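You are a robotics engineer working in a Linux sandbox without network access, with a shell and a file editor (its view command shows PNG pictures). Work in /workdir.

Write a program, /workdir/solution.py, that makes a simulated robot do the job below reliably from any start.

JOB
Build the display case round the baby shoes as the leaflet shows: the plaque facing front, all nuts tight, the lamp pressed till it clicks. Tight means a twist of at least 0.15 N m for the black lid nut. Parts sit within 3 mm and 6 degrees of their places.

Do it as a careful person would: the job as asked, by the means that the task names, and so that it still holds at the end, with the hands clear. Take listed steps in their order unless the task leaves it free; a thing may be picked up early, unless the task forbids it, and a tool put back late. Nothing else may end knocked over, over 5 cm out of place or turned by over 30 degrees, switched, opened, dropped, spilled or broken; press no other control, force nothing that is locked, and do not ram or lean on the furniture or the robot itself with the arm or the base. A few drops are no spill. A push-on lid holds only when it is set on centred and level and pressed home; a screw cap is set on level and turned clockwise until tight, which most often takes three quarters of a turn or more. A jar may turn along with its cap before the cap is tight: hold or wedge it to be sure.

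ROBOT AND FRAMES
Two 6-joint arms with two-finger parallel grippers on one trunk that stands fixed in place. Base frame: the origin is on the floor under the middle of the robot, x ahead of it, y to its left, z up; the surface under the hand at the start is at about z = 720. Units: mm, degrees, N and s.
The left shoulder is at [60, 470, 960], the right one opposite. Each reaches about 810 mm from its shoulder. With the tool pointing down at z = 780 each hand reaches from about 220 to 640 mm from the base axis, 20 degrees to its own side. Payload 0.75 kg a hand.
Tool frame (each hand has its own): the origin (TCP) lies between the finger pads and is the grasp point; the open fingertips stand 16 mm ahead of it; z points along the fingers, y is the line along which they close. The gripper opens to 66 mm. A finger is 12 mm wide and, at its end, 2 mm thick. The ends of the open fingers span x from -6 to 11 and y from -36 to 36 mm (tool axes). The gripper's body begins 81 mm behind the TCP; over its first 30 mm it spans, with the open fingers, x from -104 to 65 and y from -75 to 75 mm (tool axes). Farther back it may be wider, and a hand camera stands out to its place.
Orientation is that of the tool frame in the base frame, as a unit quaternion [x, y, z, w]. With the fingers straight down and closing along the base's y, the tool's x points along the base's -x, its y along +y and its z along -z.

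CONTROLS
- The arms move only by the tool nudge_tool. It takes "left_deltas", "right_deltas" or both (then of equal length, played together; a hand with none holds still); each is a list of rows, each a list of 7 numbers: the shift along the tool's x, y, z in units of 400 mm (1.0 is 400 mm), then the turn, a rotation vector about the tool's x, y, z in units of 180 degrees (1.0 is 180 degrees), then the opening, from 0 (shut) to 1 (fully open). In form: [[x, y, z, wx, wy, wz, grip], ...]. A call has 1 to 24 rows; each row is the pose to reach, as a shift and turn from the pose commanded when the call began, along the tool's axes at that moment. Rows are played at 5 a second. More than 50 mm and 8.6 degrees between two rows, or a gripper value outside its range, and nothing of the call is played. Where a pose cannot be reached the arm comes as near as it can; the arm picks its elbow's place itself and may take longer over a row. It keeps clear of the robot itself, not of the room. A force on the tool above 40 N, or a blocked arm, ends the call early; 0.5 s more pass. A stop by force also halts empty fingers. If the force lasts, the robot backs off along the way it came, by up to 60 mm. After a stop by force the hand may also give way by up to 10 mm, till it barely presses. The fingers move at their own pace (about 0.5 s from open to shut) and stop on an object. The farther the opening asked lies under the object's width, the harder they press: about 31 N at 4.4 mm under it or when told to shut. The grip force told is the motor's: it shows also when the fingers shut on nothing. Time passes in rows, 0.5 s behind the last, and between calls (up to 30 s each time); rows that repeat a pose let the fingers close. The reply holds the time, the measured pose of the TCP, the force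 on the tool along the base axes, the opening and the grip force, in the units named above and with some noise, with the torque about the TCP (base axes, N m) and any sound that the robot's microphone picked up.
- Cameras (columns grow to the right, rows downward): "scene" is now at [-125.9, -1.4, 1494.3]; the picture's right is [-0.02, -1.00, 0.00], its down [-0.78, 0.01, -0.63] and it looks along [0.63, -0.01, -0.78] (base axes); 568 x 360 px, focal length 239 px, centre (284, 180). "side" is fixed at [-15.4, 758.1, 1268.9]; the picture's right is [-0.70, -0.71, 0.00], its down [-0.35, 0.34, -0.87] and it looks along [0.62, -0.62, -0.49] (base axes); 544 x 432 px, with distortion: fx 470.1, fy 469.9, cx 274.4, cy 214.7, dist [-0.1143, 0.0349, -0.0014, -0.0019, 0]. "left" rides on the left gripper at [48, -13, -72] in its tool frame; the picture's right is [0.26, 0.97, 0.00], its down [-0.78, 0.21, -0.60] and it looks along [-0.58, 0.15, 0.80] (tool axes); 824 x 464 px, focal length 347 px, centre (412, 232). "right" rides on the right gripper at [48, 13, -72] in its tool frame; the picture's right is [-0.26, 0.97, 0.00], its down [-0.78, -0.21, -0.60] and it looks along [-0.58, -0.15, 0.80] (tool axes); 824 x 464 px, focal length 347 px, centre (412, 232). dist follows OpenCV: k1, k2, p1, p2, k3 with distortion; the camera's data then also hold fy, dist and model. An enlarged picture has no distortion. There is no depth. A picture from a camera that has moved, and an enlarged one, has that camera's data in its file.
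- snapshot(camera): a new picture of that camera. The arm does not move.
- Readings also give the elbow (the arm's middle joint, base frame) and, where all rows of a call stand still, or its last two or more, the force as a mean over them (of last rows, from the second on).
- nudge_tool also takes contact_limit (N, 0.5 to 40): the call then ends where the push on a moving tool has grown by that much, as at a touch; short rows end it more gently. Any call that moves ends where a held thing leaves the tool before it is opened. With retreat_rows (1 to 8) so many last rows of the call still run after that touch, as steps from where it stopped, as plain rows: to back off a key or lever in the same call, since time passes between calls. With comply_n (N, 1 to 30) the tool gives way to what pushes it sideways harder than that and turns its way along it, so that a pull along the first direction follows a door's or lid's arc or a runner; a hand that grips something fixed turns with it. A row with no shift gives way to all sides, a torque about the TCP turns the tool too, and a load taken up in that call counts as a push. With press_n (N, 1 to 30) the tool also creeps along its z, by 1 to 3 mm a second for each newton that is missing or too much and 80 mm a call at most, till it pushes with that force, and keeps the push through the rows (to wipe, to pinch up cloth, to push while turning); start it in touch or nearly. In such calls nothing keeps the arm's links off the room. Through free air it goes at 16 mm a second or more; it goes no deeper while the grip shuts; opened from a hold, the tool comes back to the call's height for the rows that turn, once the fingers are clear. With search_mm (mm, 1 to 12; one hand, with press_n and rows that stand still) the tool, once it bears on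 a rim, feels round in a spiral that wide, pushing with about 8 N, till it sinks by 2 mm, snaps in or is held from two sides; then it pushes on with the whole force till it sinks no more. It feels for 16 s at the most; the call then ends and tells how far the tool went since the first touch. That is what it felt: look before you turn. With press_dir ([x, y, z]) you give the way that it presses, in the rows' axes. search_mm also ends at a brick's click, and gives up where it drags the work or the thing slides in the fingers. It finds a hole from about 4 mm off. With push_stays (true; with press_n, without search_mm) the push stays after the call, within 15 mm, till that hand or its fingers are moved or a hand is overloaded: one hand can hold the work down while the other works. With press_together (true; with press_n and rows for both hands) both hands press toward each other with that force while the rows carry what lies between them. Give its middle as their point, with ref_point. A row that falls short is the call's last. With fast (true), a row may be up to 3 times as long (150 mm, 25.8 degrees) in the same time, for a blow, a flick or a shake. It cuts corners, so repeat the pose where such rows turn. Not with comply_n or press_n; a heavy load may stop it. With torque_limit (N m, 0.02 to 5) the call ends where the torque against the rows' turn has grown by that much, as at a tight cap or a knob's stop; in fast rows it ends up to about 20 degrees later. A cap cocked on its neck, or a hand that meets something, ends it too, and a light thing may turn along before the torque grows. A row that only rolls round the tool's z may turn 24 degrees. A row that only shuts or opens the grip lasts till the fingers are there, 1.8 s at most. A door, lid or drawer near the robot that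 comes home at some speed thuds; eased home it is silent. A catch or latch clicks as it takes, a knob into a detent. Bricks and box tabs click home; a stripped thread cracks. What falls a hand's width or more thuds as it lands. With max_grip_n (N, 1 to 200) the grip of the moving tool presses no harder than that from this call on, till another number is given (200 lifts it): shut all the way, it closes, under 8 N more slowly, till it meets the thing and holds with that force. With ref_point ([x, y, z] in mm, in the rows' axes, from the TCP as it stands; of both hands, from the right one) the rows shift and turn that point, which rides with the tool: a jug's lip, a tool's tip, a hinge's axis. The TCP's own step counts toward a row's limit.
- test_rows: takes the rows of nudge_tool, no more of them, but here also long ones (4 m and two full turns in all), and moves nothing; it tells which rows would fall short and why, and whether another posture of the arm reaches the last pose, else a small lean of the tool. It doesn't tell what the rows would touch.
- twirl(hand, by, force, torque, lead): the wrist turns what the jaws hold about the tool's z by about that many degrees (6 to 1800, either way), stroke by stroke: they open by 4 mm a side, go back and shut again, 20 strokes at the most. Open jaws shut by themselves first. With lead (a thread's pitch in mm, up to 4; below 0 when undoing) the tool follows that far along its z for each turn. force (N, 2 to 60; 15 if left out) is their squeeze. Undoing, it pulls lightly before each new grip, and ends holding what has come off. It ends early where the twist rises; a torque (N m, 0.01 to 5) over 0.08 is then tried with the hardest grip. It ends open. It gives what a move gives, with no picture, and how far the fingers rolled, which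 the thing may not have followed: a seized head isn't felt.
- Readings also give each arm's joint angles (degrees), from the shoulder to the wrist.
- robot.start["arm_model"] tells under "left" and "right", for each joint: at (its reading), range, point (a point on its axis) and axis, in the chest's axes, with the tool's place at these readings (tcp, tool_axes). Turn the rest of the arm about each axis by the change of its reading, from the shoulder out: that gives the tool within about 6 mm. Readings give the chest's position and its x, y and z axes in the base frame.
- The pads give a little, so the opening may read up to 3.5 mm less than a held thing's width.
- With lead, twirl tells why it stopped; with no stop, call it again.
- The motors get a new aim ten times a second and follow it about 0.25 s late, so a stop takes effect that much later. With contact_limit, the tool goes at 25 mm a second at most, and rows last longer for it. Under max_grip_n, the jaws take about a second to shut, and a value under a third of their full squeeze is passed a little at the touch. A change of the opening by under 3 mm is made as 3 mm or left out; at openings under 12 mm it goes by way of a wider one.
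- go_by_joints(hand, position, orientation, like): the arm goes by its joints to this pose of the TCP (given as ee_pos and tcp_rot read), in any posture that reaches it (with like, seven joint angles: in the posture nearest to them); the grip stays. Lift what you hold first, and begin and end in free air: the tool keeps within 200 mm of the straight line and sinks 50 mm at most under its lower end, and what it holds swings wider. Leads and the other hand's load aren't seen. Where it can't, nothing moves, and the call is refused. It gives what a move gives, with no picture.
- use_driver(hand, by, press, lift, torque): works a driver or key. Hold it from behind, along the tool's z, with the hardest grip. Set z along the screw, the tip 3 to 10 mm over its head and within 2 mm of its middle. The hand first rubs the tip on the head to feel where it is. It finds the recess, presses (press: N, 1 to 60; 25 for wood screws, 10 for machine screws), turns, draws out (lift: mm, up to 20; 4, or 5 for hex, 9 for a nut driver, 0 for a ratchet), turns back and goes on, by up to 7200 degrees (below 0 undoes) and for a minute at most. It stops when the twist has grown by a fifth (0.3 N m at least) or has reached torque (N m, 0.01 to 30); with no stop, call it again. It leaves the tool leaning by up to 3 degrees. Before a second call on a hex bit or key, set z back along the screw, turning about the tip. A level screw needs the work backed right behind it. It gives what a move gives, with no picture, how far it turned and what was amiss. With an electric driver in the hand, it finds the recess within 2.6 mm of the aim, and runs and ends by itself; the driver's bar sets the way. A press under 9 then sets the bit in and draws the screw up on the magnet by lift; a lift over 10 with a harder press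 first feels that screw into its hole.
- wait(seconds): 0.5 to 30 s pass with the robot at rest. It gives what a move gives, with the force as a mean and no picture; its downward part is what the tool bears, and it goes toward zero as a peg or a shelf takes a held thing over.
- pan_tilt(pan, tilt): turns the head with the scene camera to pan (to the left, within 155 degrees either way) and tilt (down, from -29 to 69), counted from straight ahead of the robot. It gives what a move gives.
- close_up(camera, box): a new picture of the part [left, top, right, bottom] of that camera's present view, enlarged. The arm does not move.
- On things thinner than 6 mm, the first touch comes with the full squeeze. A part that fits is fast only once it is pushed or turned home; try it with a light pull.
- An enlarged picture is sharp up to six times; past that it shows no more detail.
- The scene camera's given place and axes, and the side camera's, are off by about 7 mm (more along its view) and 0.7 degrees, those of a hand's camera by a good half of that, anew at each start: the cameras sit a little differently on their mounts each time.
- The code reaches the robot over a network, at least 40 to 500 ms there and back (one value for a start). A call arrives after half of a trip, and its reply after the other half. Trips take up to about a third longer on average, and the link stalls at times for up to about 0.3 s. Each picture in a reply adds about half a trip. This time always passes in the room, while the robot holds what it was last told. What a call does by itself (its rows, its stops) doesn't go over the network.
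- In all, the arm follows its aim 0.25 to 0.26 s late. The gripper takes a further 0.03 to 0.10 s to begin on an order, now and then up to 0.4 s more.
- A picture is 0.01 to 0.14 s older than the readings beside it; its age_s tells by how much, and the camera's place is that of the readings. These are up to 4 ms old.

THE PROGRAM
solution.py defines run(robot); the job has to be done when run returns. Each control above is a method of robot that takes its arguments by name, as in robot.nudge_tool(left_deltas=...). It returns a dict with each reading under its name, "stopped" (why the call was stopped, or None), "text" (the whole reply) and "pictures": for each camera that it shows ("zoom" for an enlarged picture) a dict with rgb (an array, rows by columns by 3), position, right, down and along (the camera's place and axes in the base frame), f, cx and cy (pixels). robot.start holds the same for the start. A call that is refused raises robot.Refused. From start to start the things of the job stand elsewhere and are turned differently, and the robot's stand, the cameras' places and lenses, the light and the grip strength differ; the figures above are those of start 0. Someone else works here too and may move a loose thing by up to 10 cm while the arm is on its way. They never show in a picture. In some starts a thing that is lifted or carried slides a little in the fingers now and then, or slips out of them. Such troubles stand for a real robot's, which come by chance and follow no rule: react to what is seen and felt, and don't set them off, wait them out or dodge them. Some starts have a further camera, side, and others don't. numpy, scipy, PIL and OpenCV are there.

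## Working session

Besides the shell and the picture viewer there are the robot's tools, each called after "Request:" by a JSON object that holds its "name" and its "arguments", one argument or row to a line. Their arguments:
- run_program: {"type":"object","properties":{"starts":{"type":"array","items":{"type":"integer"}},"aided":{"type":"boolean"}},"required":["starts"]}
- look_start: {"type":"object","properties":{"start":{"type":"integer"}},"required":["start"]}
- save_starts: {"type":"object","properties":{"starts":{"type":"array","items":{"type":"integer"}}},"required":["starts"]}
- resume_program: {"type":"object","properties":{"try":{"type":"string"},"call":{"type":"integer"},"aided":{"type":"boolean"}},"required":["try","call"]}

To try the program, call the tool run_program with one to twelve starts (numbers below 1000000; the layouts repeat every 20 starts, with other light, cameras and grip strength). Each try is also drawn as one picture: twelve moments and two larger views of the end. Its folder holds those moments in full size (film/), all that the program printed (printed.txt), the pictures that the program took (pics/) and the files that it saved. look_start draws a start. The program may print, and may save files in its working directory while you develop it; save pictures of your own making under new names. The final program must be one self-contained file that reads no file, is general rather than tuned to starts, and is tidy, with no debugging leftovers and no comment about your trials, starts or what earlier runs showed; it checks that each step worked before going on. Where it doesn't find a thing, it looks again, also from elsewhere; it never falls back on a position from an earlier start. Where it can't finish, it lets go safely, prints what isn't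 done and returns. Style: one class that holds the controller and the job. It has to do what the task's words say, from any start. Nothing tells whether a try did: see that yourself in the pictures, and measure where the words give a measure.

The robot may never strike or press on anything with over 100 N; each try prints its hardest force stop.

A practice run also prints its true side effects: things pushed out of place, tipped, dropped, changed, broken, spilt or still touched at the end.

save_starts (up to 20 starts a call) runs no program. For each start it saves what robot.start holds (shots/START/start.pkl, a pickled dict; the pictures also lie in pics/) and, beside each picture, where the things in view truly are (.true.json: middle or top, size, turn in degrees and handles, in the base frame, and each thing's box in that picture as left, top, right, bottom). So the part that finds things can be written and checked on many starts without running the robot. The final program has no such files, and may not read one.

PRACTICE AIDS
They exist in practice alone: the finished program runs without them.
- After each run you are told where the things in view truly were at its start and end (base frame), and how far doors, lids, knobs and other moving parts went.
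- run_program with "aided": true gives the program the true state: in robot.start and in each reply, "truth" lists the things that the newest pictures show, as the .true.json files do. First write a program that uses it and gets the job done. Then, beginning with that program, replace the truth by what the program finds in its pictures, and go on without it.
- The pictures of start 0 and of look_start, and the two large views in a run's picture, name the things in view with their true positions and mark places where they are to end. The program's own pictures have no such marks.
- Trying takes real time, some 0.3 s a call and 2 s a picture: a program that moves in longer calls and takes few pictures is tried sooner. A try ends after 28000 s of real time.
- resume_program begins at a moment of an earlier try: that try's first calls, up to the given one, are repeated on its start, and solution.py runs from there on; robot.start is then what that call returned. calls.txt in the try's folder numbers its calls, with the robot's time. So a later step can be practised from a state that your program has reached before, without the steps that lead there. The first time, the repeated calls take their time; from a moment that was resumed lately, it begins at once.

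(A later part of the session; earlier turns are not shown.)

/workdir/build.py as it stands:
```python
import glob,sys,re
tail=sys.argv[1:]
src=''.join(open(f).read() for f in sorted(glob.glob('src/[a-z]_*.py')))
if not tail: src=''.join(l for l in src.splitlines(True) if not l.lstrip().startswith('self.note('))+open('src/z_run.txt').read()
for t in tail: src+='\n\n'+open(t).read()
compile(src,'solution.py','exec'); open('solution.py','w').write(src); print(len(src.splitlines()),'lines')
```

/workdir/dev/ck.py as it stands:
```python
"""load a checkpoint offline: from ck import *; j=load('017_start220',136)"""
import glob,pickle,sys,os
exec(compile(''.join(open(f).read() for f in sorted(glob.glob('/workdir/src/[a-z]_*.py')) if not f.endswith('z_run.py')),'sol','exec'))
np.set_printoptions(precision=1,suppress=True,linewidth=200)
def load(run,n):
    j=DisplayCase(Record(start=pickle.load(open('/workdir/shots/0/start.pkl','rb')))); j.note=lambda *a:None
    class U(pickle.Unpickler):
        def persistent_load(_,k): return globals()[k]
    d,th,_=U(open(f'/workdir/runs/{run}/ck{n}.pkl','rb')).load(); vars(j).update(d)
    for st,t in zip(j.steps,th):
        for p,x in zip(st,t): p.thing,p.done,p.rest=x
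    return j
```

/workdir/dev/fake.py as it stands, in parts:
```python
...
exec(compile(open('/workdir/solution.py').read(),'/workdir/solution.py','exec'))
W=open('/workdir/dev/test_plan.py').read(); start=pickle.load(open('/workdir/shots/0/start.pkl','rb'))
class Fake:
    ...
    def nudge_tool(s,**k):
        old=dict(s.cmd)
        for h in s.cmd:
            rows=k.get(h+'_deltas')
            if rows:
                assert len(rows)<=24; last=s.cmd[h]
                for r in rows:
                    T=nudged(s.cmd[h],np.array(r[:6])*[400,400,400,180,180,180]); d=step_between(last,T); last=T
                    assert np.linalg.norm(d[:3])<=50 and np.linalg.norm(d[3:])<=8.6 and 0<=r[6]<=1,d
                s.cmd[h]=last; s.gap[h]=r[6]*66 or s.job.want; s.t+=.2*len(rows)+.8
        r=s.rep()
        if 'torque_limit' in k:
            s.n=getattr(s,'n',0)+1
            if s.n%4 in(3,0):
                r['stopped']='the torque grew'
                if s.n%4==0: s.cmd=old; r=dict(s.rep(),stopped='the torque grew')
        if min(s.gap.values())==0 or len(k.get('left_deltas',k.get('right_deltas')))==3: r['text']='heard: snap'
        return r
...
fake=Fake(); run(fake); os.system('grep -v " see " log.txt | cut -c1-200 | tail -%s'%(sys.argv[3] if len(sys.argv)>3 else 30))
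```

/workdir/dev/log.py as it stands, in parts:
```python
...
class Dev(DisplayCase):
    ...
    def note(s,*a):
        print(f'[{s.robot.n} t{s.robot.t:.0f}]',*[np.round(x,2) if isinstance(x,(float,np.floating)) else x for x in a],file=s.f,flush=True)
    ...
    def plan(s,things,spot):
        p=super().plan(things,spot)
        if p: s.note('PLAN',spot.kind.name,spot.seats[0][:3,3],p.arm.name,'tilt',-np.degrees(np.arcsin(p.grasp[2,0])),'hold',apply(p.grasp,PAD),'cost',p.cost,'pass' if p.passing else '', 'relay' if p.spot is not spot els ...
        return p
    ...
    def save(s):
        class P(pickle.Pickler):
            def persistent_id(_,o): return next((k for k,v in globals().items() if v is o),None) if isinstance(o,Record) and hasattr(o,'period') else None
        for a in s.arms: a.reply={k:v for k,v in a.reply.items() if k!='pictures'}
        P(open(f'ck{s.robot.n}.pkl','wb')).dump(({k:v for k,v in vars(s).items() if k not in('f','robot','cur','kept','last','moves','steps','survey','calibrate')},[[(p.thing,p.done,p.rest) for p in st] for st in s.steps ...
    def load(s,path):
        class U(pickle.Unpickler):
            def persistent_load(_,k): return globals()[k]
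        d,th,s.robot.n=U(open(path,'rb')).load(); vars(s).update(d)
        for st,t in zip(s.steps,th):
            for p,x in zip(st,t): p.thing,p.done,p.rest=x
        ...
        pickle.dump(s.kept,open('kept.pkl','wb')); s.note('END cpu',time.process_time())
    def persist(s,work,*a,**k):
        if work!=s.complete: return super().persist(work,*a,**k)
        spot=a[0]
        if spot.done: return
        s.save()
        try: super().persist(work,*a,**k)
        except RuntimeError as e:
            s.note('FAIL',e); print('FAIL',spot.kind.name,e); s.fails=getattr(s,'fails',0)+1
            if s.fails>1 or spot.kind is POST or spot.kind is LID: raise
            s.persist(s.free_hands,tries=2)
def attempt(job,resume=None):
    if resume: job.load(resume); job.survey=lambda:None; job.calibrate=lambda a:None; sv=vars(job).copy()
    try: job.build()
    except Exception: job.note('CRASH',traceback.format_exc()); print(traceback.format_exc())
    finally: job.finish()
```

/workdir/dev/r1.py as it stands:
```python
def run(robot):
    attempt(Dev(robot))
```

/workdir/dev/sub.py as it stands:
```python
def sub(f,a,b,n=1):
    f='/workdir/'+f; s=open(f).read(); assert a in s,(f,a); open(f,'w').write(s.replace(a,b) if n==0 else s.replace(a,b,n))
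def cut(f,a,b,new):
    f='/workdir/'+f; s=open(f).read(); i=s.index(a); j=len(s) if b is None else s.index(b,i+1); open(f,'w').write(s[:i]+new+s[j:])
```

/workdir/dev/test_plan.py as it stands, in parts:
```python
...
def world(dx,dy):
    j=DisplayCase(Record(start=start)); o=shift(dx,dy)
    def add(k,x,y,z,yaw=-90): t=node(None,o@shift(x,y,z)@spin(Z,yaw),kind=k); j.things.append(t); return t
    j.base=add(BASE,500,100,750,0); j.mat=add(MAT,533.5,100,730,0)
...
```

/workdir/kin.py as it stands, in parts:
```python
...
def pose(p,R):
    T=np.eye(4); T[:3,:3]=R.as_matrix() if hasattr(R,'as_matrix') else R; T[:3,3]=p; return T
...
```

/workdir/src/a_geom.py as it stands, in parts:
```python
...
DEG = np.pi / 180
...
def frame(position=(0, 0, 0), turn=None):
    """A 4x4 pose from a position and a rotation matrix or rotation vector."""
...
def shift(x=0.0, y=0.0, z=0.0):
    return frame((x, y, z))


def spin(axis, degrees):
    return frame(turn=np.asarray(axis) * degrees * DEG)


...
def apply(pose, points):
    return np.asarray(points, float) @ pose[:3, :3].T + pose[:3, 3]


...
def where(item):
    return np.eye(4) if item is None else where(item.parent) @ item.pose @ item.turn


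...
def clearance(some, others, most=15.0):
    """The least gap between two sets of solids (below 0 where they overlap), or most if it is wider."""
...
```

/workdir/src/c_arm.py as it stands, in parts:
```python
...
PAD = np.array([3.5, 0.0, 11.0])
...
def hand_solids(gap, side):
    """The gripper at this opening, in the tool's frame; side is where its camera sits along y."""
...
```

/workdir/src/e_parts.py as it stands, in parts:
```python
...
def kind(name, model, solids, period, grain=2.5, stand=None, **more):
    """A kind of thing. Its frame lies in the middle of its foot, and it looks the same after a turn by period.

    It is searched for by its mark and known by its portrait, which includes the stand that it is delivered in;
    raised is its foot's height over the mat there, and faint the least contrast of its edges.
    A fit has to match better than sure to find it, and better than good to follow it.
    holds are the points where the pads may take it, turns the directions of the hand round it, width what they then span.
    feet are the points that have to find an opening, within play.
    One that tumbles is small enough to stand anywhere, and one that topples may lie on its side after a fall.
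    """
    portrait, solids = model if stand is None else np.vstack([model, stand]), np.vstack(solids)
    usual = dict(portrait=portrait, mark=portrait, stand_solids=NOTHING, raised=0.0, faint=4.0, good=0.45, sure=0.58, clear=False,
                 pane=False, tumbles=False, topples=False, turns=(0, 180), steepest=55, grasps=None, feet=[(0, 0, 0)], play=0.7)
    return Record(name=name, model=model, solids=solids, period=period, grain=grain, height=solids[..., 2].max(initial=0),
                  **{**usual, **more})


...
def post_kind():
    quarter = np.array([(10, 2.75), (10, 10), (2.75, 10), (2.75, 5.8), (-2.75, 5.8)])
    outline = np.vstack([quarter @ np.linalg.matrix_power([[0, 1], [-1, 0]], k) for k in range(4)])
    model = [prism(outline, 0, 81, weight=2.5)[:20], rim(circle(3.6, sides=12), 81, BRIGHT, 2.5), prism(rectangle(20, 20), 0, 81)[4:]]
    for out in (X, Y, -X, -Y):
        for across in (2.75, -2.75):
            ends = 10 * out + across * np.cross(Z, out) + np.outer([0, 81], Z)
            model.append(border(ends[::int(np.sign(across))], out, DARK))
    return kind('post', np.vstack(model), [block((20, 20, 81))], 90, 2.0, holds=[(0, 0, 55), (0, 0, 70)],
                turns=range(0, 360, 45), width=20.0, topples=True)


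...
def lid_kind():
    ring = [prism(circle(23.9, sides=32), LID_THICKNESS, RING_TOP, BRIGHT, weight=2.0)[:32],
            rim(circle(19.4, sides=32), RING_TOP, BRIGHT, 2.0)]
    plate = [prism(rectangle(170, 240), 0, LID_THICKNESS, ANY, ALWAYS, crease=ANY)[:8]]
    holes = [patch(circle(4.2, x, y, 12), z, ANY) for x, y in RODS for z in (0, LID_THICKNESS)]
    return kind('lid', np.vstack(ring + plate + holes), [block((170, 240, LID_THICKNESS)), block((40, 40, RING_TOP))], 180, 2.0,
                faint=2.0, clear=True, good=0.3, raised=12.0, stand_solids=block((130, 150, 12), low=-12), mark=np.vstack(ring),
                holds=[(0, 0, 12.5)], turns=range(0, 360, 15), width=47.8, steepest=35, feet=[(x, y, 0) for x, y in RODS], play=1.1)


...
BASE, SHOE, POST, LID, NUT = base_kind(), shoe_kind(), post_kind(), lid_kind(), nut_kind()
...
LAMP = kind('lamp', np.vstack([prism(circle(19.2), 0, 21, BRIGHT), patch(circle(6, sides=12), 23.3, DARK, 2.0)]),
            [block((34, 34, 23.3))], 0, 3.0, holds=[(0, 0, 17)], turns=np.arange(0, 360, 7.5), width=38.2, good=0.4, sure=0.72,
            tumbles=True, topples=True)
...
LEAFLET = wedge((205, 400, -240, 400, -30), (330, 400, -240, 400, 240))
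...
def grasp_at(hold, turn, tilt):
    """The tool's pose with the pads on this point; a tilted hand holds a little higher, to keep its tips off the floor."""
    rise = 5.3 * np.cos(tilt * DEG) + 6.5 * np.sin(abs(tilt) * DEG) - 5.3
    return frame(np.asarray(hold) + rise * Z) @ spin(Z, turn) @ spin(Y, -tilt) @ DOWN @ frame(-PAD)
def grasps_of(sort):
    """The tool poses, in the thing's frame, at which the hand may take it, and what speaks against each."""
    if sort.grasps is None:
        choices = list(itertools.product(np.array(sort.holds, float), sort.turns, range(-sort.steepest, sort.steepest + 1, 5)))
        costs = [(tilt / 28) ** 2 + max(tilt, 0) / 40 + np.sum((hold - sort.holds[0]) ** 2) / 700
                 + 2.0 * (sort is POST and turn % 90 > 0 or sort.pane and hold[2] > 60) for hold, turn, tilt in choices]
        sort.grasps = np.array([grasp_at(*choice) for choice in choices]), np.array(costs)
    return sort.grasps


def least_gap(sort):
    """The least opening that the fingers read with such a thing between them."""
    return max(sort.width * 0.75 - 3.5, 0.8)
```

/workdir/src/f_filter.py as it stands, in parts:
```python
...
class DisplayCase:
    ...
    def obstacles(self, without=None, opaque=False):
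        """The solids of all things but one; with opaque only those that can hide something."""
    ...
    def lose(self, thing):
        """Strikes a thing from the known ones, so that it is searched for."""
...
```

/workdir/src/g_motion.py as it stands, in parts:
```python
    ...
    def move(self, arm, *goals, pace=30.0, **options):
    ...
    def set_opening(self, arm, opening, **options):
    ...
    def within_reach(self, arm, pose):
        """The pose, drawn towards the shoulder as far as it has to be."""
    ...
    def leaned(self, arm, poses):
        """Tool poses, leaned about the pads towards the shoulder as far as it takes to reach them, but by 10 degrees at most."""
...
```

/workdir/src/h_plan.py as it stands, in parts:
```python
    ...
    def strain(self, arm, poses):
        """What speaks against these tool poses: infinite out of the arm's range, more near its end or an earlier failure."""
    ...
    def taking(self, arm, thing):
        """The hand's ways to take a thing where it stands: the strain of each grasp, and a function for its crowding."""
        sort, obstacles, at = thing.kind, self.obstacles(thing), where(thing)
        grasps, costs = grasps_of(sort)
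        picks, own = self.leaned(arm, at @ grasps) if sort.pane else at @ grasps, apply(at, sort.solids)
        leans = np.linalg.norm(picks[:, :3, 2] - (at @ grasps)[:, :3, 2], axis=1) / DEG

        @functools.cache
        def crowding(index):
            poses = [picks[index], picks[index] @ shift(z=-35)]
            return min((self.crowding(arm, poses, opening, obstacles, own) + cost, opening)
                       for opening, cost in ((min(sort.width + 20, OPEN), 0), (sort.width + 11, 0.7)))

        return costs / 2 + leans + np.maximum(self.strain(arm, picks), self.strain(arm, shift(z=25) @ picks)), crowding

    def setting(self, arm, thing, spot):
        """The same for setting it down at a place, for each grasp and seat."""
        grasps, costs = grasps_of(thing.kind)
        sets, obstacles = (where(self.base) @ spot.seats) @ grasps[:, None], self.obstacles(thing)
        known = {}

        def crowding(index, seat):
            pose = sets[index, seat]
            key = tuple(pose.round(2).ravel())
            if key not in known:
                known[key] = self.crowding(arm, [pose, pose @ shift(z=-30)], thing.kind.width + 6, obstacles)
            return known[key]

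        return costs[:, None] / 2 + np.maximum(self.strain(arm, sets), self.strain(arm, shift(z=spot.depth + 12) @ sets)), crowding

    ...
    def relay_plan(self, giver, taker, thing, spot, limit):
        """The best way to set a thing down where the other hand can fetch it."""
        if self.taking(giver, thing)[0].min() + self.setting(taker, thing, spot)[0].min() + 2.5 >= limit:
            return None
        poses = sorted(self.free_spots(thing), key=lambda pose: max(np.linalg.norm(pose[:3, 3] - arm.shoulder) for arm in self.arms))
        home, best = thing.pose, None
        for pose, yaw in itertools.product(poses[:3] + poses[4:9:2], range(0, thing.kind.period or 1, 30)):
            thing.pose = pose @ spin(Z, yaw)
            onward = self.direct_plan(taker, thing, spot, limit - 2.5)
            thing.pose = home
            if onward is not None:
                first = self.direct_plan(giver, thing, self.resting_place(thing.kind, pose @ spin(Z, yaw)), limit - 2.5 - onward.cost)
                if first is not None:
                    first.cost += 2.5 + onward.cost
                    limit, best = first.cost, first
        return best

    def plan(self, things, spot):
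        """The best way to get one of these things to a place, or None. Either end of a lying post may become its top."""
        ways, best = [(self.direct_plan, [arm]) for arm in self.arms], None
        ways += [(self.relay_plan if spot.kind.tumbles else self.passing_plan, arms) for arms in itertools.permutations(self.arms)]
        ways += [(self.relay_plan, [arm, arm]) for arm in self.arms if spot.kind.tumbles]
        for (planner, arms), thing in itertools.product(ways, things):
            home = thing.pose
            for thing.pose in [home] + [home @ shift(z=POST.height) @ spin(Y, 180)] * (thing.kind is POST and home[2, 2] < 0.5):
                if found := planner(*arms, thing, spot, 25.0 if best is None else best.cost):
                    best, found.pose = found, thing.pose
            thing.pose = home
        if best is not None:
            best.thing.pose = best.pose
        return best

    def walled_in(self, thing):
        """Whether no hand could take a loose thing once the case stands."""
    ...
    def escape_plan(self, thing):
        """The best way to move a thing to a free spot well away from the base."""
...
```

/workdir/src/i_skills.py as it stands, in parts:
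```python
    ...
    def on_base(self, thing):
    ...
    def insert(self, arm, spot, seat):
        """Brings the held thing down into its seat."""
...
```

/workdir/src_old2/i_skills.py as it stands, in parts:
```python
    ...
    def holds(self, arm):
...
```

```bash
cd /workdir && python3 - <<'E'
import sys; sys.path.insert(0,'dev')
from sub import *
sub('dev/test_plan.py',"kind=k); j.things","kind=k,known=True,askew=False); j.things")
sub('dev/ck.py',"    return j","    for t in j.things+j.lost: vars(t).setdefault('known',True); vars(t).setdefault('askew',False)\n    return j")
cut('dev/fake.py',"        if 'torque_limit' in k:","        if min(s.gap","""        if 'torque_limit' in k:
            s.n=getattr(s,'n',0)+1
            if k['torque_limit']>.5: r['left_torque']=r['right_torque']=[0,0,.3]
            elif s.n%4==3: r['stopped']='the torque grew'
""")
cut('dev/log.py',"    def persist(s,work","def attempt(","""    def persist(s,work,*a,**k):
        if work!=s.complete: return super().persist(work,*a,**k)
        spot=a[0]
        if spot.done: return
        s.save()
        try: super().persist(work,*a,tries=5)
        except RuntimeError as e: s.note('FAIL',e); raise
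    drops=()
    def pick(s,plan):
        super().pick(plan)
        if s.robot.n>2100: raise KeyboardInterrupt
        s.picked=getattr(s,'picked',[])+[plan.thing.kind.name]
        for name,nth,tilt,axis,rise,aside in s.drops:
            if name==plan.thing.kind.name and s.picked.count(name)==nth:
                arm=plan.arm; at=where(arm.tool); p=shift(*aside,rise)@frame(at[:3,3])@frame(turn=at[:3,:3])@spin(axis,tilt)
                s.move(arm,s.within_reach(arm,p)); s.note('DROP',name,where(plan.thing)[:3,3],where(plan.thing)[:3,2])
                arm.held=None; s.set_opening(arm,66); s.lose(plan.thing); raise RuntimeError('dropped on purpose')
""")
sub('dev/log.py',"    except Exception: job.note","    except (Exception,KeyboardInterrupt): job.note")
sub('dev/log.py',"        for st,t in zip(s.steps,th):","        for t in s.things+s.lost: vars(t).setdefault('known',True); vars(t).setdefault('askew',False)\n        for st,t in zip(s.steps,th):")
open('dev/r1.py','w').write('''DROPS={
 264:[('post',2,-35,Y,0,(-40,0)),('nut',2,-60,Y,10,(30,0))],
 272:[('post',1,35,Y,0,(-40,0)),('lamp',1,-50,Y,10,(0,20))],
 266:[('short pane',1,0,Y,-10,(0,12)),('shoe',2,20,X,30,(0,0))],
}
def run(robot):
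    Dev.drops=DROPS.get(int(os.getcwd().split('start')[-1]) if 'start' in os.getcwd() else 0,())
    attempt(Dev(robot))
''')
E
python3 build.py dev/log.py dev/r1.py && time python3 dev/fake.py -100 -100 14
```

```text
1975 lines
    return work(*arguments)
  File "/workdir/solution.py", line 1849, in complete
    self.fill(spot)
    ~~~~~~~~~^^^^^^
  File "/workdir/solution.py", line 1731, in fill
    plan = self.plan(things, spot)
  File "/workdir/solution.py", line 1922, in plan
    p=super().plan(things,spot)
  File "/workdir/solution.py", line 1342, in plan
    for thing.pose in [home] + [home @ shift(z=POST.height) @ spin(Y, 180)] * (thing.kind is POST and home[2, 2] < 0.5):
                               ~~~~~~~~~~~~~~~~~~~~~~~~~~~~~~~~~~~~~~~~~~~~~^~~~~~~~~~~~~~~~~~~~~~~~~~~~~~~~~~~~~~~~~~~
TypeError: can't multiply sequence by non-int of type 'numpy.bool'

[125 t163] END cpu 1.88
Traceback (most recent call last):
  File "/workdir/solution.py", line 1963, in attempt
    try: job.build()
         ~~~~~~~~~^^
  File "/workdir/solution.py", line 1869, in build
    self.persist(self.complete, spot)
    ~~~~~~~~~~~~^^^^^^^^^^^^^^^^^^^^^
  File "/workdir/solution.py", line 1949, in persist
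    try: super().persist(work,*a,tries=5)
         ~~~~~~~~~~~~~~~^^^^^^^^^^^^^^^^^
  File "/workdir/solution.py", line 1832, in persist
    return work(*arguments)
  File "/workdir/solution.py", line 1849, in complete
    self.fill(spot)
    ~~~~~~~~~^^^^^^
  File "/workdir/solution.py", line 1731, in fill
    plan = self.plan(things, spot)
  File "/workdir/solution.py", line 1922, in plan
    p=super().plan(things,spot)
  File "/workdir/solution.py", line 1342, in plan
    for thing.pose in [home] + [home @ shift(z=POST.height) @ spin(Y, 180)] * (thing.kind is POST and home[2, 2] < 0.5):
                               ~~~~~~~~~~~~~~~~~~~~~~~~~~~~~~~~~~~~~~~~~~~~~^~~~~~~~~~~~~~~~~~~~~~~~~~~~~~~~~~~~~~~~~~~
TypeError: can't multiply sequence by non-int of type 'numpy.bool'

real	0m1.794s
user	0m1.854s
sys	0m0.090s
```

```bash
cd /workdir && cat > /tmp/t1.py <<'E'
import sys,time; sys.path.insert(0,'/workdir/dev')
from ck import *
for run,n in (('020_start237',68),('020_start221',78),('020_start229',85),('020_start225',30),('020_start227',30)):
    j=load(run,n)
    for t in [t for t in j.things if t.kind is LAMP or t.kind is NUT]:
        t0=time.time(); w=j.walled_in(t); p=w and j.escape_plan(t)
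        if w or t.kind is LAMP: print(run,t.kind.name,where(t)[:3,3],w,p and (p.arm.name,round(p.cost,2),np.degrees(np.arcsin(p.grasp[2,0])).round(),apply(where(j.base),p.seat[:3,3])),round(time.time()-t0,1))
E
python3 /tmp/t1.py
```

```text
020_start237 lamp [217.2  96.3 730. ] True ('right', np.float64(4.08), np.float64(-35.0), array([ 255.7, -193.8,  730.1])) 15.3
020_start221 lamp [221.6 164.7 729.3] False False 0.0
020_start229 lamp [228.2 271.6 731.8] False False 0.0
020_start225 lamp [273.3 110.3 731.2] False False 0.0
020_start227 lamp [279.2 210.3 730. ] False False 0.1
```

```bash
cd /workdir && python3 - <<'E'
import sys; sys.path.insert(0,'dev')
from sub import *
sub('src/h_plan.py',"""            home = thing.pose
            for thing.pose in [home] + [home @ shift(z=POST.height) @ spin(Y, 180)] * (thing.kind is POST and home[2, 2] < 0.5):
""","""            home, either_way = thing.pose, thing.kind is POST and thing.pose[2, 2] < 0.5
            for thing.pose in (home, home @ shift(z=POST.height) @ spin(Y, 180)) if either_way else (home,):
""")
E
python3 build.py dev/log.py dev/r1.py && time python3 dev/fake.py -100 -100 14; cat > /tmp/t3.py <<'E'
import sys; sys.argv=sys.argv[:1]; sys.path.insert(0,'/workdir/dev')
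from test_plan import *
rng=np.random.default_rng(0)
for dx,dy in((0,0),(-100,-100),(-150,-200)):
  for kind_,step in((POST,2),(NUT,5),(LAMP,6)):
    out=[]
    for k in range(5):
        j=world(dx,dy); t=[t for t in j.things if t.kind is kind_][1 if kind_ is not LAMP else 0]
        if step>2:
            for st in j.steps[:5]:
                for s in st:
                    u=[u for u in j.things if u.kind is s.kind and u.parent is None][0]; u.parent,u.pose,s.thing=j.base,s.seats[0],u
        while True:
            p0=t.pose; t.pose=shift(*(p0[:2,3]+rng.normal(size=2)*30),730)@spin(Z,rng.uniform(0,360))@shift(z=kind_.width/2)@spin(Y,90)@shift(z=-kind_.height/2)
            if clearance(apply(t.pose,kind_.solids),np.vstack([apply(where(u),u.kind.solids) for u in j.things if u is not t and u is not j.mat]+[apply(where(j.base),LEAFLET)]))>2: break
            t.pose=p0
        t0=time.time(); p=j.plan([t],j.steps[step][k%len(j.steps[step])])
        out.append('XXX' if p is None else f"{p.arm.name[0]}{-np.degrees(np.arcsin(p.grasp[2,0])):+.0f}{'P' if p.passing else ''}{'R' if p.spot is not j.steps[step][k%len(j.steps[step])] else ''}/{p.cost:.0f}"); out[-1]+=f'({time.time()-t0:.0f}s)'
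    print(dx,dy,kind_.name,*out,flush=True)
E
timeout 560 python3 /tmp/t3.py
```

```text
1975 lines
[1032 t1180]   closed off [ 0.9 -0.2  0.2  0.1  0.1 -0.1] gap 38.2 force 0 [0. 0. 0.]
[1043 t1191]   hop 0 aim [0. 0.] landed [0.3 0.2 0.4] F [0, 0, 0] grip [0.9 0.  0.2 0.  0.1 0. ]
[1044 t1192]    CALL nudge_tool {} stopped None heard: snap
[1044 t1192]   lower 0.5 [0.1 0.1 0.5 0.  0.  0. ] F [0, 0, 0]
[1044 t1192] seated [0.1 0.1 0.5 0.  0.  0. ]
[1047 t1196]    CALL nudge_tool {} stopped None heard: snap
[1050 t1197] released [ 0.9 -0.3  3.  -0.2 -0.2  0.1]
[1057 t1212]    CALL nudge_tool {} stopped None heard: snap
[1057 t1212]   press 8 [-7.2  2.8 16.9 -1.1 -1.6 -0.2] [0, 0, 0] clicks 3
[1058 t1214]    CALL nudge_tool {} stopped None heard: snap
[1058 t1214]   press 14 [-12.3   5.1  26.9  -1.9  -2.7  -0.3] [0, 0, 0] clicks 4
[1059 t1215]    CALL nudge_tool {} stopped None heard: snap
[1059 t1215]   press 20 [-17.3   7.4  36.7  -2.6  -3.7  -0.4] [0, 0, 0] clicks 5
[1064 t1229] END cpu 26.9
The display case is built.
0 0 post XXX(0s) XXX(0s) XXX(0s) XXX(0s) XXX(0s)
0 0 nut l-40/5(1s) l-40/5(1s) l+50/6(2s) l-50/6(1s) l-45/5(1s)
0 0 lamp XXX(4s) XXX(6s) l-45/4(1s) XXX(0s) XXX(4s)
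-100 -100 post XXX(0s) XXX(0s) XXX(0s) XXX(0s) XXX(0s)
-100 -100 nut l+45/6(3s) XXX(6s) l+45/5(3s) l-45/6(3s) l-50R/12(4s)
-100 -100 lamp l-40/6(5s) XXX(15s) XXX(10s) l-50/5(5s) XXX(14s)
-150 -200 post XXX(0s) XXX(0s) XXX(0s) XXX(1s) XXX(0s)
-150 -200 nut l-50R/11(3s) l-50/5(4s) l-45/6(2s) XXX(9s) l-40R/9(2s)
-150 -200 lamp XXX(14s) l-45/5(6s) XXX(28s) XXX(17s) XXX(28s)
real	0m26.720s
user	0m26.639s
sys	0m0.325s
```

```bash
cd /workdir && cat > /tmp/t4.py <<'E'
import sys; sys.argv=sys.argv[:1]; sys.path.insert(0,'/workdir/dev')
from test_plan import *
j=world(-100,-100); t=[t for t in j.things if t.kind is POST][1]; K=POST
t.pose=shift(380,-420,730)@spin(Z,30)@shift(z=K.width/2)@spin(Y,90)@shift(z=-K.height/2)
arm=j.arms[1]; take,at=j.taking(arm,t); G=grasps_of(K)[0]; obs=j.obstacles(t)
for i in np.flatnonzero(np.isfinite(take)):
    p=where(t)@G[i]
    if abs(p[2,1])<.1 and p[2,2]<-.5:
        s=apply(p,hand_solids(40,1)); print(i,apply(G[i],PAD),round(take[i],1),at(i),clearance(s[:4],obs),clearance(s[4:],obs),clearance(s[4:],apply(where(t),K.solids)))
E
python3 /tmp/t4.py
```

```text
18 [ 0.   0.  57.8] 1.6 (inf, 31.0) -13.777291784649492 -58.899691705101304 15.0
19 [ 0.   0.  57.9] 1.6 (inf, 31.0) -13.951848048721104 -58.899691705101304 15.0
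20 [ 0.  0. 58.] 1.9 (inf, 31.0) -14.071279433321251 -51.09674732973767 15.0
21 [ 0.   0.  58.1] 2.2 (inf, 31.0) -14.131138943335372 -39.03715593834237 15.0
22 [ 0.   0.  58.1] 2.6 (inf, 31.0) -14.126582457388736 -27.698184001485913 15.0
202 [ 0.   0.  72.8] 1.9 (inf, 31.0) -9.294000211666997 -53.115067843413954 15.0
203 [ 0.   0.  72.9] 1.9 (inf, 31.0) -9.60625458467689 -49.876462485638285 15.0
204 [ 0.  0. 73.] 2.0 (inf, 31.0) -10.042185228416542 -45.477563032574494 15.0
205 [ 0.   0.  73.1] 2.4 (inf, 31.0) -10.042185228416542 -39.88323897789655 15.0
206 [ 0.   0.  73.1] 2.8 (inf, 31.0) -10.0421852284166 -33.06855553174148 15.0
```

```bash
cd /workdir && python3 - <<'E'
import sys; sys.path.insert(0,'dev')
from sub import *
sub('src/e_parts.py',"turns=range(0, 360, 45), width=20.0, topples=True)","turns=range(0, 360, 45), tilts=range(-55, 91, 5), width=20.0, topples=True)")
sub('src/e_parts.py',"turns=(0, 180), steepest=55, grasps=None, feet=[(0, 0, 0)], play=0.7)","turns=(0, 180), tilts=range(-55, 56, 5), grasps=None,\n                 feet=[(0, 0, 0)], play=0.7)")
sub('src/e_parts.py',"width=47.8, steepest=35, feet","width=47.8, tilts=range(-35, 36, 5),\n                feet")
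sub('src/e_parts.py',"turns the directions of the hand round it, width what they then span.","turns and tilts the hand's directions, width what the pads then span.")
cut('src/e_parts.py',"        choices = list(itertools.product(np.array(sort.holds","    return sort.grasps","""        choices = list(itertools.product(np.array(sort.holds, float), sort.turns, sort.tilts))
        costs = [np.sum((hold - sort.holds[0]) ** 2) / 1400 + (sort is POST and turn % 90 > 0 or sort.pane and hold[2] > 60)
                 for hold, turn, _ in choices]
        sort.grasps = np.array([grasp_at(*choice) for choice in choices]), np.array(costs)
""")
sub('src/e_parts.py',"def least_gap(sort):",'''def awkwardness(poses):
    """What speaks against a tilted hand, the more so if its camera is underneath."""
    tilt, dip = np.arccos(np.clip(-poses[..., 2, 2], -1, 1)) / DEG, np.arcsin(np.clip(-poses[..., 2, 0], 0, 1)) / DEG
    return (tilt / 40) ** 2 + dip / 80


def least_gap(sort):''')
sub('src/h_plan.py',"        return costs / 2 + leans + np.maximum(","        return costs + awkwardness(picks) + leans + np.maximum(")
sub('src/h_plan.py',"        return costs[:, None] / 2 + np.maximum(self.strain(arm, sets), self.strain(arm, shift(z=spot.depth + 12) @ sets)), crowding",
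"        strain = np.maximum(self.strain(arm, sets), self.strain(arm, shift(z=spot.depth + 12) @ sets))\n        return costs[:, None] + awkwardness(sets) + strain, crowding")
cut('src/h_plan.py',"        for pose, yaw in itertools.product(poses[:3]","            thing.pose = pose @ spin(Z, yaw)\n","""        near, far = poses[:3] + poses[4:9:2], poses[12::8]
        for pose, yaw in itertools.product(near + far, range(0, thing.kind.period or 1, 30)):
            if best is not None and any(pose is other for other in far):
                break
""")
sub('src/h_plan.py',"""        ways, best = [(self.direct_plan, [arm]) for arm in self.arms], None
        ways += [(self.relay_plan if spot.kind.tumbles else self.passing_plan, arms) for arms in itertools.permutations(self.arms)]
        ways += [(self.relay_plan, [arm, arm]) for arm in self.arms if spot.kind.tumbles]
""","""        ways, best = [(self.direct_plan, [arm]) for arm in self.arms], None
        ways += [(self.passing_plan, arms) for arms in itertools.permutations(self.arms) if not spot.kind.tumbles]
        ways += [(self.relay_plan, arms) for arms in itertools.product(self.arms, repeat=2) if spot.kind.tumbles or spot.kind.topples]
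""")
E
python3 - <<'E'
import sys; sys.argv=sys.argv[:1]; sys.path.insert(0,'/workdir/dev')
from test_plan import *
for t in (-30,30): print(t,grasp_at((0,0,0),0,t)[2,0],awkwardness(grasp_at((0,0,0),0,t)),((t/28)**2+max(t,0)/40)/2)
E
sed -i 's/((POST,2),(NUT,5),(LAMP,6))/((POST,2),)/; s/range(5)/range(10)/' /tmp/t3.py; timeout 550 python3 /tmp/t3.py
```

```text
-30 0.49999999999999983 0.5624999999999992 0.5739795918367346
30 -0.5 0.9375000000000002 0.9489795918367346
0 0 post XXX(1s) XXX(0s) XXX(1s) XXX(0s) XXX(1s) XXX(0s) XXX(1s) XXX(0s) XXX(1s) XXX(0s)
-100 -100 post r+70R/10(3s) XXX(3s) XXX(3s) XXX(4s) XXX(3s) XXX(3s) XXX(3s) XXX(3s) XXX(3s) XXX(3s)
-150 -200 post XXX(5s) XXX(3s) XXX(3s) XXX(4s) XXX(4s) XXX(4s) XXX(6s) XXX(8s) XXX(3s) XXX(4s)
```

```bash
cd /workdir && cat > /tmp/t4.py <<'E'
import sys; sys.argv=sys.argv[:1]; sys.path.insert(0,'/workdir/dev')
from test_plan import *
rng=np.random.default_rng(0); K=POST
for dx,dy in ((-150,-200),(-100,-100),(-50,-50),(0,0)):
  for k in range(6):
    j=world(dx,dy); ps=[t for t in j.things if t.kind is POST]; t=ps.pop(k%4)
    for u,s in zip(ps,j.steps[2]): u.parent,u.pose,s.thing=j.base,s.seats[0],u
    while True:
        p0=t.pose; t.pose=shift(*(p0[:2,3]+rng.normal(size=2)*30),730)@spin(Z,rng.uniform(0,360))@shift(z=K.width/2)@spin(Y,90)@shift(z=-K.height/2)
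        if clearance(apply(t.pose,K.solids),np.vstack([apply(where(u),u.kind.solids) for u in j.things if u is not t and u is not j.mat]+[apply(where(j.base),LEAFLET)]))>2: break
        t.pose=p0
    o=[]
    for flip in (0,1):
        t.pose=t.pose@shift(z=81)@spin(Y,180)
        for arm in j.arms:
            take,at=j.taking(arm,t); G=grasps_of(K)[0]
            ok=[i for i in np.flatnonzero(np.isfinite(take)) if np.isfinite(at(i)[0])]
            o.append(f"{arm.name[0]}:{sorted(set(int(round(np.degrees(np.arctan2(-G[i][2,0],-G[i][2,2])))) for i in ok))}")
    t0=time.time(); p=j.plan([t],j.steps[2][3])
    print(dx,dy,apply(j.on_base(t) if hasattr(j,'on_base') else t.pose,[0,0,40]),where(t)[:2,2],*o,'=>',p and (p.arm.name,round(p.cost),p.spot is j.steps[2][3],p.passing is not None),round(time.time()-t0),flush=True)
E
timeout 550 python3 /tmp/t4.py
```

```text
-150 -200 [ 498.3 -194.1  740. ] [1.  0.3] l:[] r:[90] l:[] r:[] => None 13
-150 -200 [ 498.6 -146.3  740. ] [-0.9  0.5] l:[] r:[-55, 70, 75, 85, 90] l:[] r:[] => ('right', 9, False, False) 5
-150 -200 [506.9 -38.8 740. ] [1.  0.2] l:[] r:[85] l:[] r:[] => None 9
-150 -200 [511.4  -4.  740. ] [-0.4  0.9] l:[] r:[] l:[-55, -50, 55, 60] r:[] => ('left', 5, True, False) 3
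-150 -200 [ 485.2 -146.6  740. ] [0.7 0.7] l:[] r:[85, 90] l:[] r:[] => ('right', 13, False, False) 11
-150 -200 [ 481.5 -165.4  740. ] [0.8 0.5] l:[] r:[] l:[] r:[90] => None 13
-100 -100 [530.4 -79.7 740. ] [-0.5 -0.9] l:[] r:[] l:[] r:[] => None 9
-100 -100 [561.7  24.7 740. ] [ 1. -0.] l:[] r:[] l:[] r:[] => None 4
-100 -100 [525.2  57.6 740. ] [-0.  1.] l:[-50, 50, 55] r:[] l:[] r:[] => ('left', 6, True, False) 2
-100 -100 [533.6  56.8 740. ] [0.2 1. ] l:[-55, 55, 60, 65] r:[] l:[] r:[] => ('left', 6, True, False) 3
-100 -100 [564.  -72.1 740. ] [-0.1 -1. ] l:[] r:[] l:[] r:[] => None 7
-100 -100 [552.1   1.3 740. ] [ 0.8 -0.6] l:[] r:[] l:[] r:[] => None 5
-50 -50 [610.1 -10.8 740. ] [-0.1  1. ] l:[] r:[] l:[] r:[] => None 3
-50 -50 [606.1   2.5 740. ] [1.  0.1] l:[] r:[] l:[] r:[] => None 2
-50 -50 [592.3  86.3 740. ] [ 0.9 -0.4] l:[] r:[] l:[] r:[] => None 2
-50 -50 [620.3 141.8 740. ] [0.1 1. ] l:[] r:[] l:[] r:[] => None 2
-50 -50 [590.6 -63.4 740. ] [0.7 0.7] l:[] r:[] l:[] r:[] => None 3
-50 -50 [598.9  27.9 740. ] [-0.9 -0.3] l:[] r:[] l:[] r:[] => None 3
0 0 [614.2 -21.8 740. ] [-0.2  1. ] l:[] r:[] l:[] r:[] => None 1
0 0 [656.1 110.  740. ] [-0.7 -0.7] l:[] r:[] l:[] r:[] => None 1
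0 0 [657.2 141.  740. ] [1.  0.3] l:[] r:[] l:[] r:[] => None 1
0 0 [654.3 179.7 740. ] [ 0.5 -0.9] l:[] r:[] l:[] r:[] => None 1
0 0 [641.3 -14.3 740. ] [0.9 0.5] l:[] r:[] l:[] r:[] => None 1
0 0 [636.5  73.  740. ] [-0.3 -1. ] l:[] r:[] l:[] r:[] => None 1
```

```bash
cd /workdir && python3 - <<'E'
import sys; sys.path.insert(0,'dev')
from sub import *
sub('src/h_plan.py',"self.leaned(arm, at @ grasps) if sort.pane else at @ grasps,","self.leaned(arm, at @ grasps) if sort.pane or at[2, 2] < 0.5 else at @ grasps,")
E
timeout 570 python3 dev/test_plan.py "[(0,0),(-50,0),(-50,-150),(-100,-100),(-150,-50),(-150,-200)]"
```

```text
(0, 0) 13.1 shoe:r-45@42>l+20/6 shoe:r-45@42>l-10@-15/7 plaq:r-25@10/3 cube:r-25/8 RELAY cube:l-30/4 post:l+40d/7 post:l-25/2 post:l-35/3 post:l+50d/9 gree:r-45@60>l-35/18 shor:r-30@45>l-25@-15/5 shor:r-25@15/4 long:r-35@30/5 lid:l+5/0 nut:l-35/4 Tr45x11 nut:l+5/2 Tl0x20 nut:l-10/3 Tr15x20 nut:l+0/2 Tl0x20 lamp:l+5/1
(-50, 0) 12.8 shoe:r-45@42>l+20/5 shoe:r-25@42/6 plaq:r-15@10/2 cube:r-30/4 post:l-35/3 post:l-20/1 post:l-35/3 post:l+35d/6 gree:r-25@45>l-30@-15/7 shor:r-35@45>l-20@-15/5 shor:r-10@15/2 long:r-30/2 lid:l+0/0 nut:l-30/3 Tr40x14 nut:l+0/2 Tl0x20 nut:l+5/2 Tr0x20 nut:l+0/2 Tl0x20 lamp:l+0/1
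(-50, -150) 22.2 shoe:r-20/2 shoe:r+5/2 plaq:r-15@-10/1 cube:r-5/1 post:r-20/1 post:l-40/4 post:r-30/2 post:r+35d/5 gree:r-15@15/3 shor:r-35@15/5 shor:r+0/0 long:r+0/0 lid:l-25/1 nut:l-10/8 RELAY nut:r-15/3 Tr0x20 nut:l-15/3 Tl30x17 nut:l-40/4 Tr0x20 nut:l+0/2 Tl0x20 lamp:l-25/3
(-100, -100) 25.2 shoe:r-20/2 shoe:r-5/2 plaq:r-15@-10/1 cube:r-5/1 post:r-15/1 post:l-15/1 post:r-30/2 post:l-30/2 gree:r-15@15/2 shor:r-40@45>l-15@-15/5 shor:r+0/0 long:r+0/0 lid:l+5/0 nut:l-40/5 Tr0x20 nut:l+0/2 Tl0x20 nut:l-20/3 Tr0x20 nut:l+0/2 Tl0x20 lamp:l+5/2
(-150, -50) 16.8 shoe:r-30@15/2 shoe:r+10@15/2 plaq:r-5/1 cube:r+5/1 post:r-20/1 post:l+0/0 post:l+10/0 post:l-25/1 gree:r-15@-15/2 shor:r-30@45>l-25@-15/5 shor:r+0/0 long:r+5/0 lid:l+0/0 nut:l-20/3 Tr0x20 nut:l+0/2 Tl0x20 nut:l-5/2 Tr0x20 nut:l-10/2 Tl0x20 lamp:l+0/1
(-150, -200) 44.5 shoe:r+0/1 shoe:r+0/1 plaq:r-15@-10/1 cube:r-10/1 post:r+0/0 post:r-15/1 post:r-10/0 post:r-25/1 gree:r+0/0 shor:r+0/0 shor:r+0/0 long:r+0/0 lid:l-20/1 nut:r+20/4 Tr0x20 nut:l-10/2 Tl10x20 nut:l-40/4 Tr0x20 nut:l+0/2 Tr0x20 lamp:r+0/2
```

```bash
cd /workdir && python3 build.py dev/log.py dev/r1.py && python3 dev/fake.py -50 -50 1
```

```text
1987 lines
[732 t841] END cpu 24.36
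Setback: the fingers do not get round the green panel.
Setback: the fingers do not get round the nut.
Setback: the fingers do not get round the nut.
Setback: the fingers do not get round the nut.
Setback: the fingers do not get round the nut.
Setback: the fingers do not get round the nut.
Giving up: the fingers do not get round the nut.
Not done: nut, nut, nut, nut, lamp.
```

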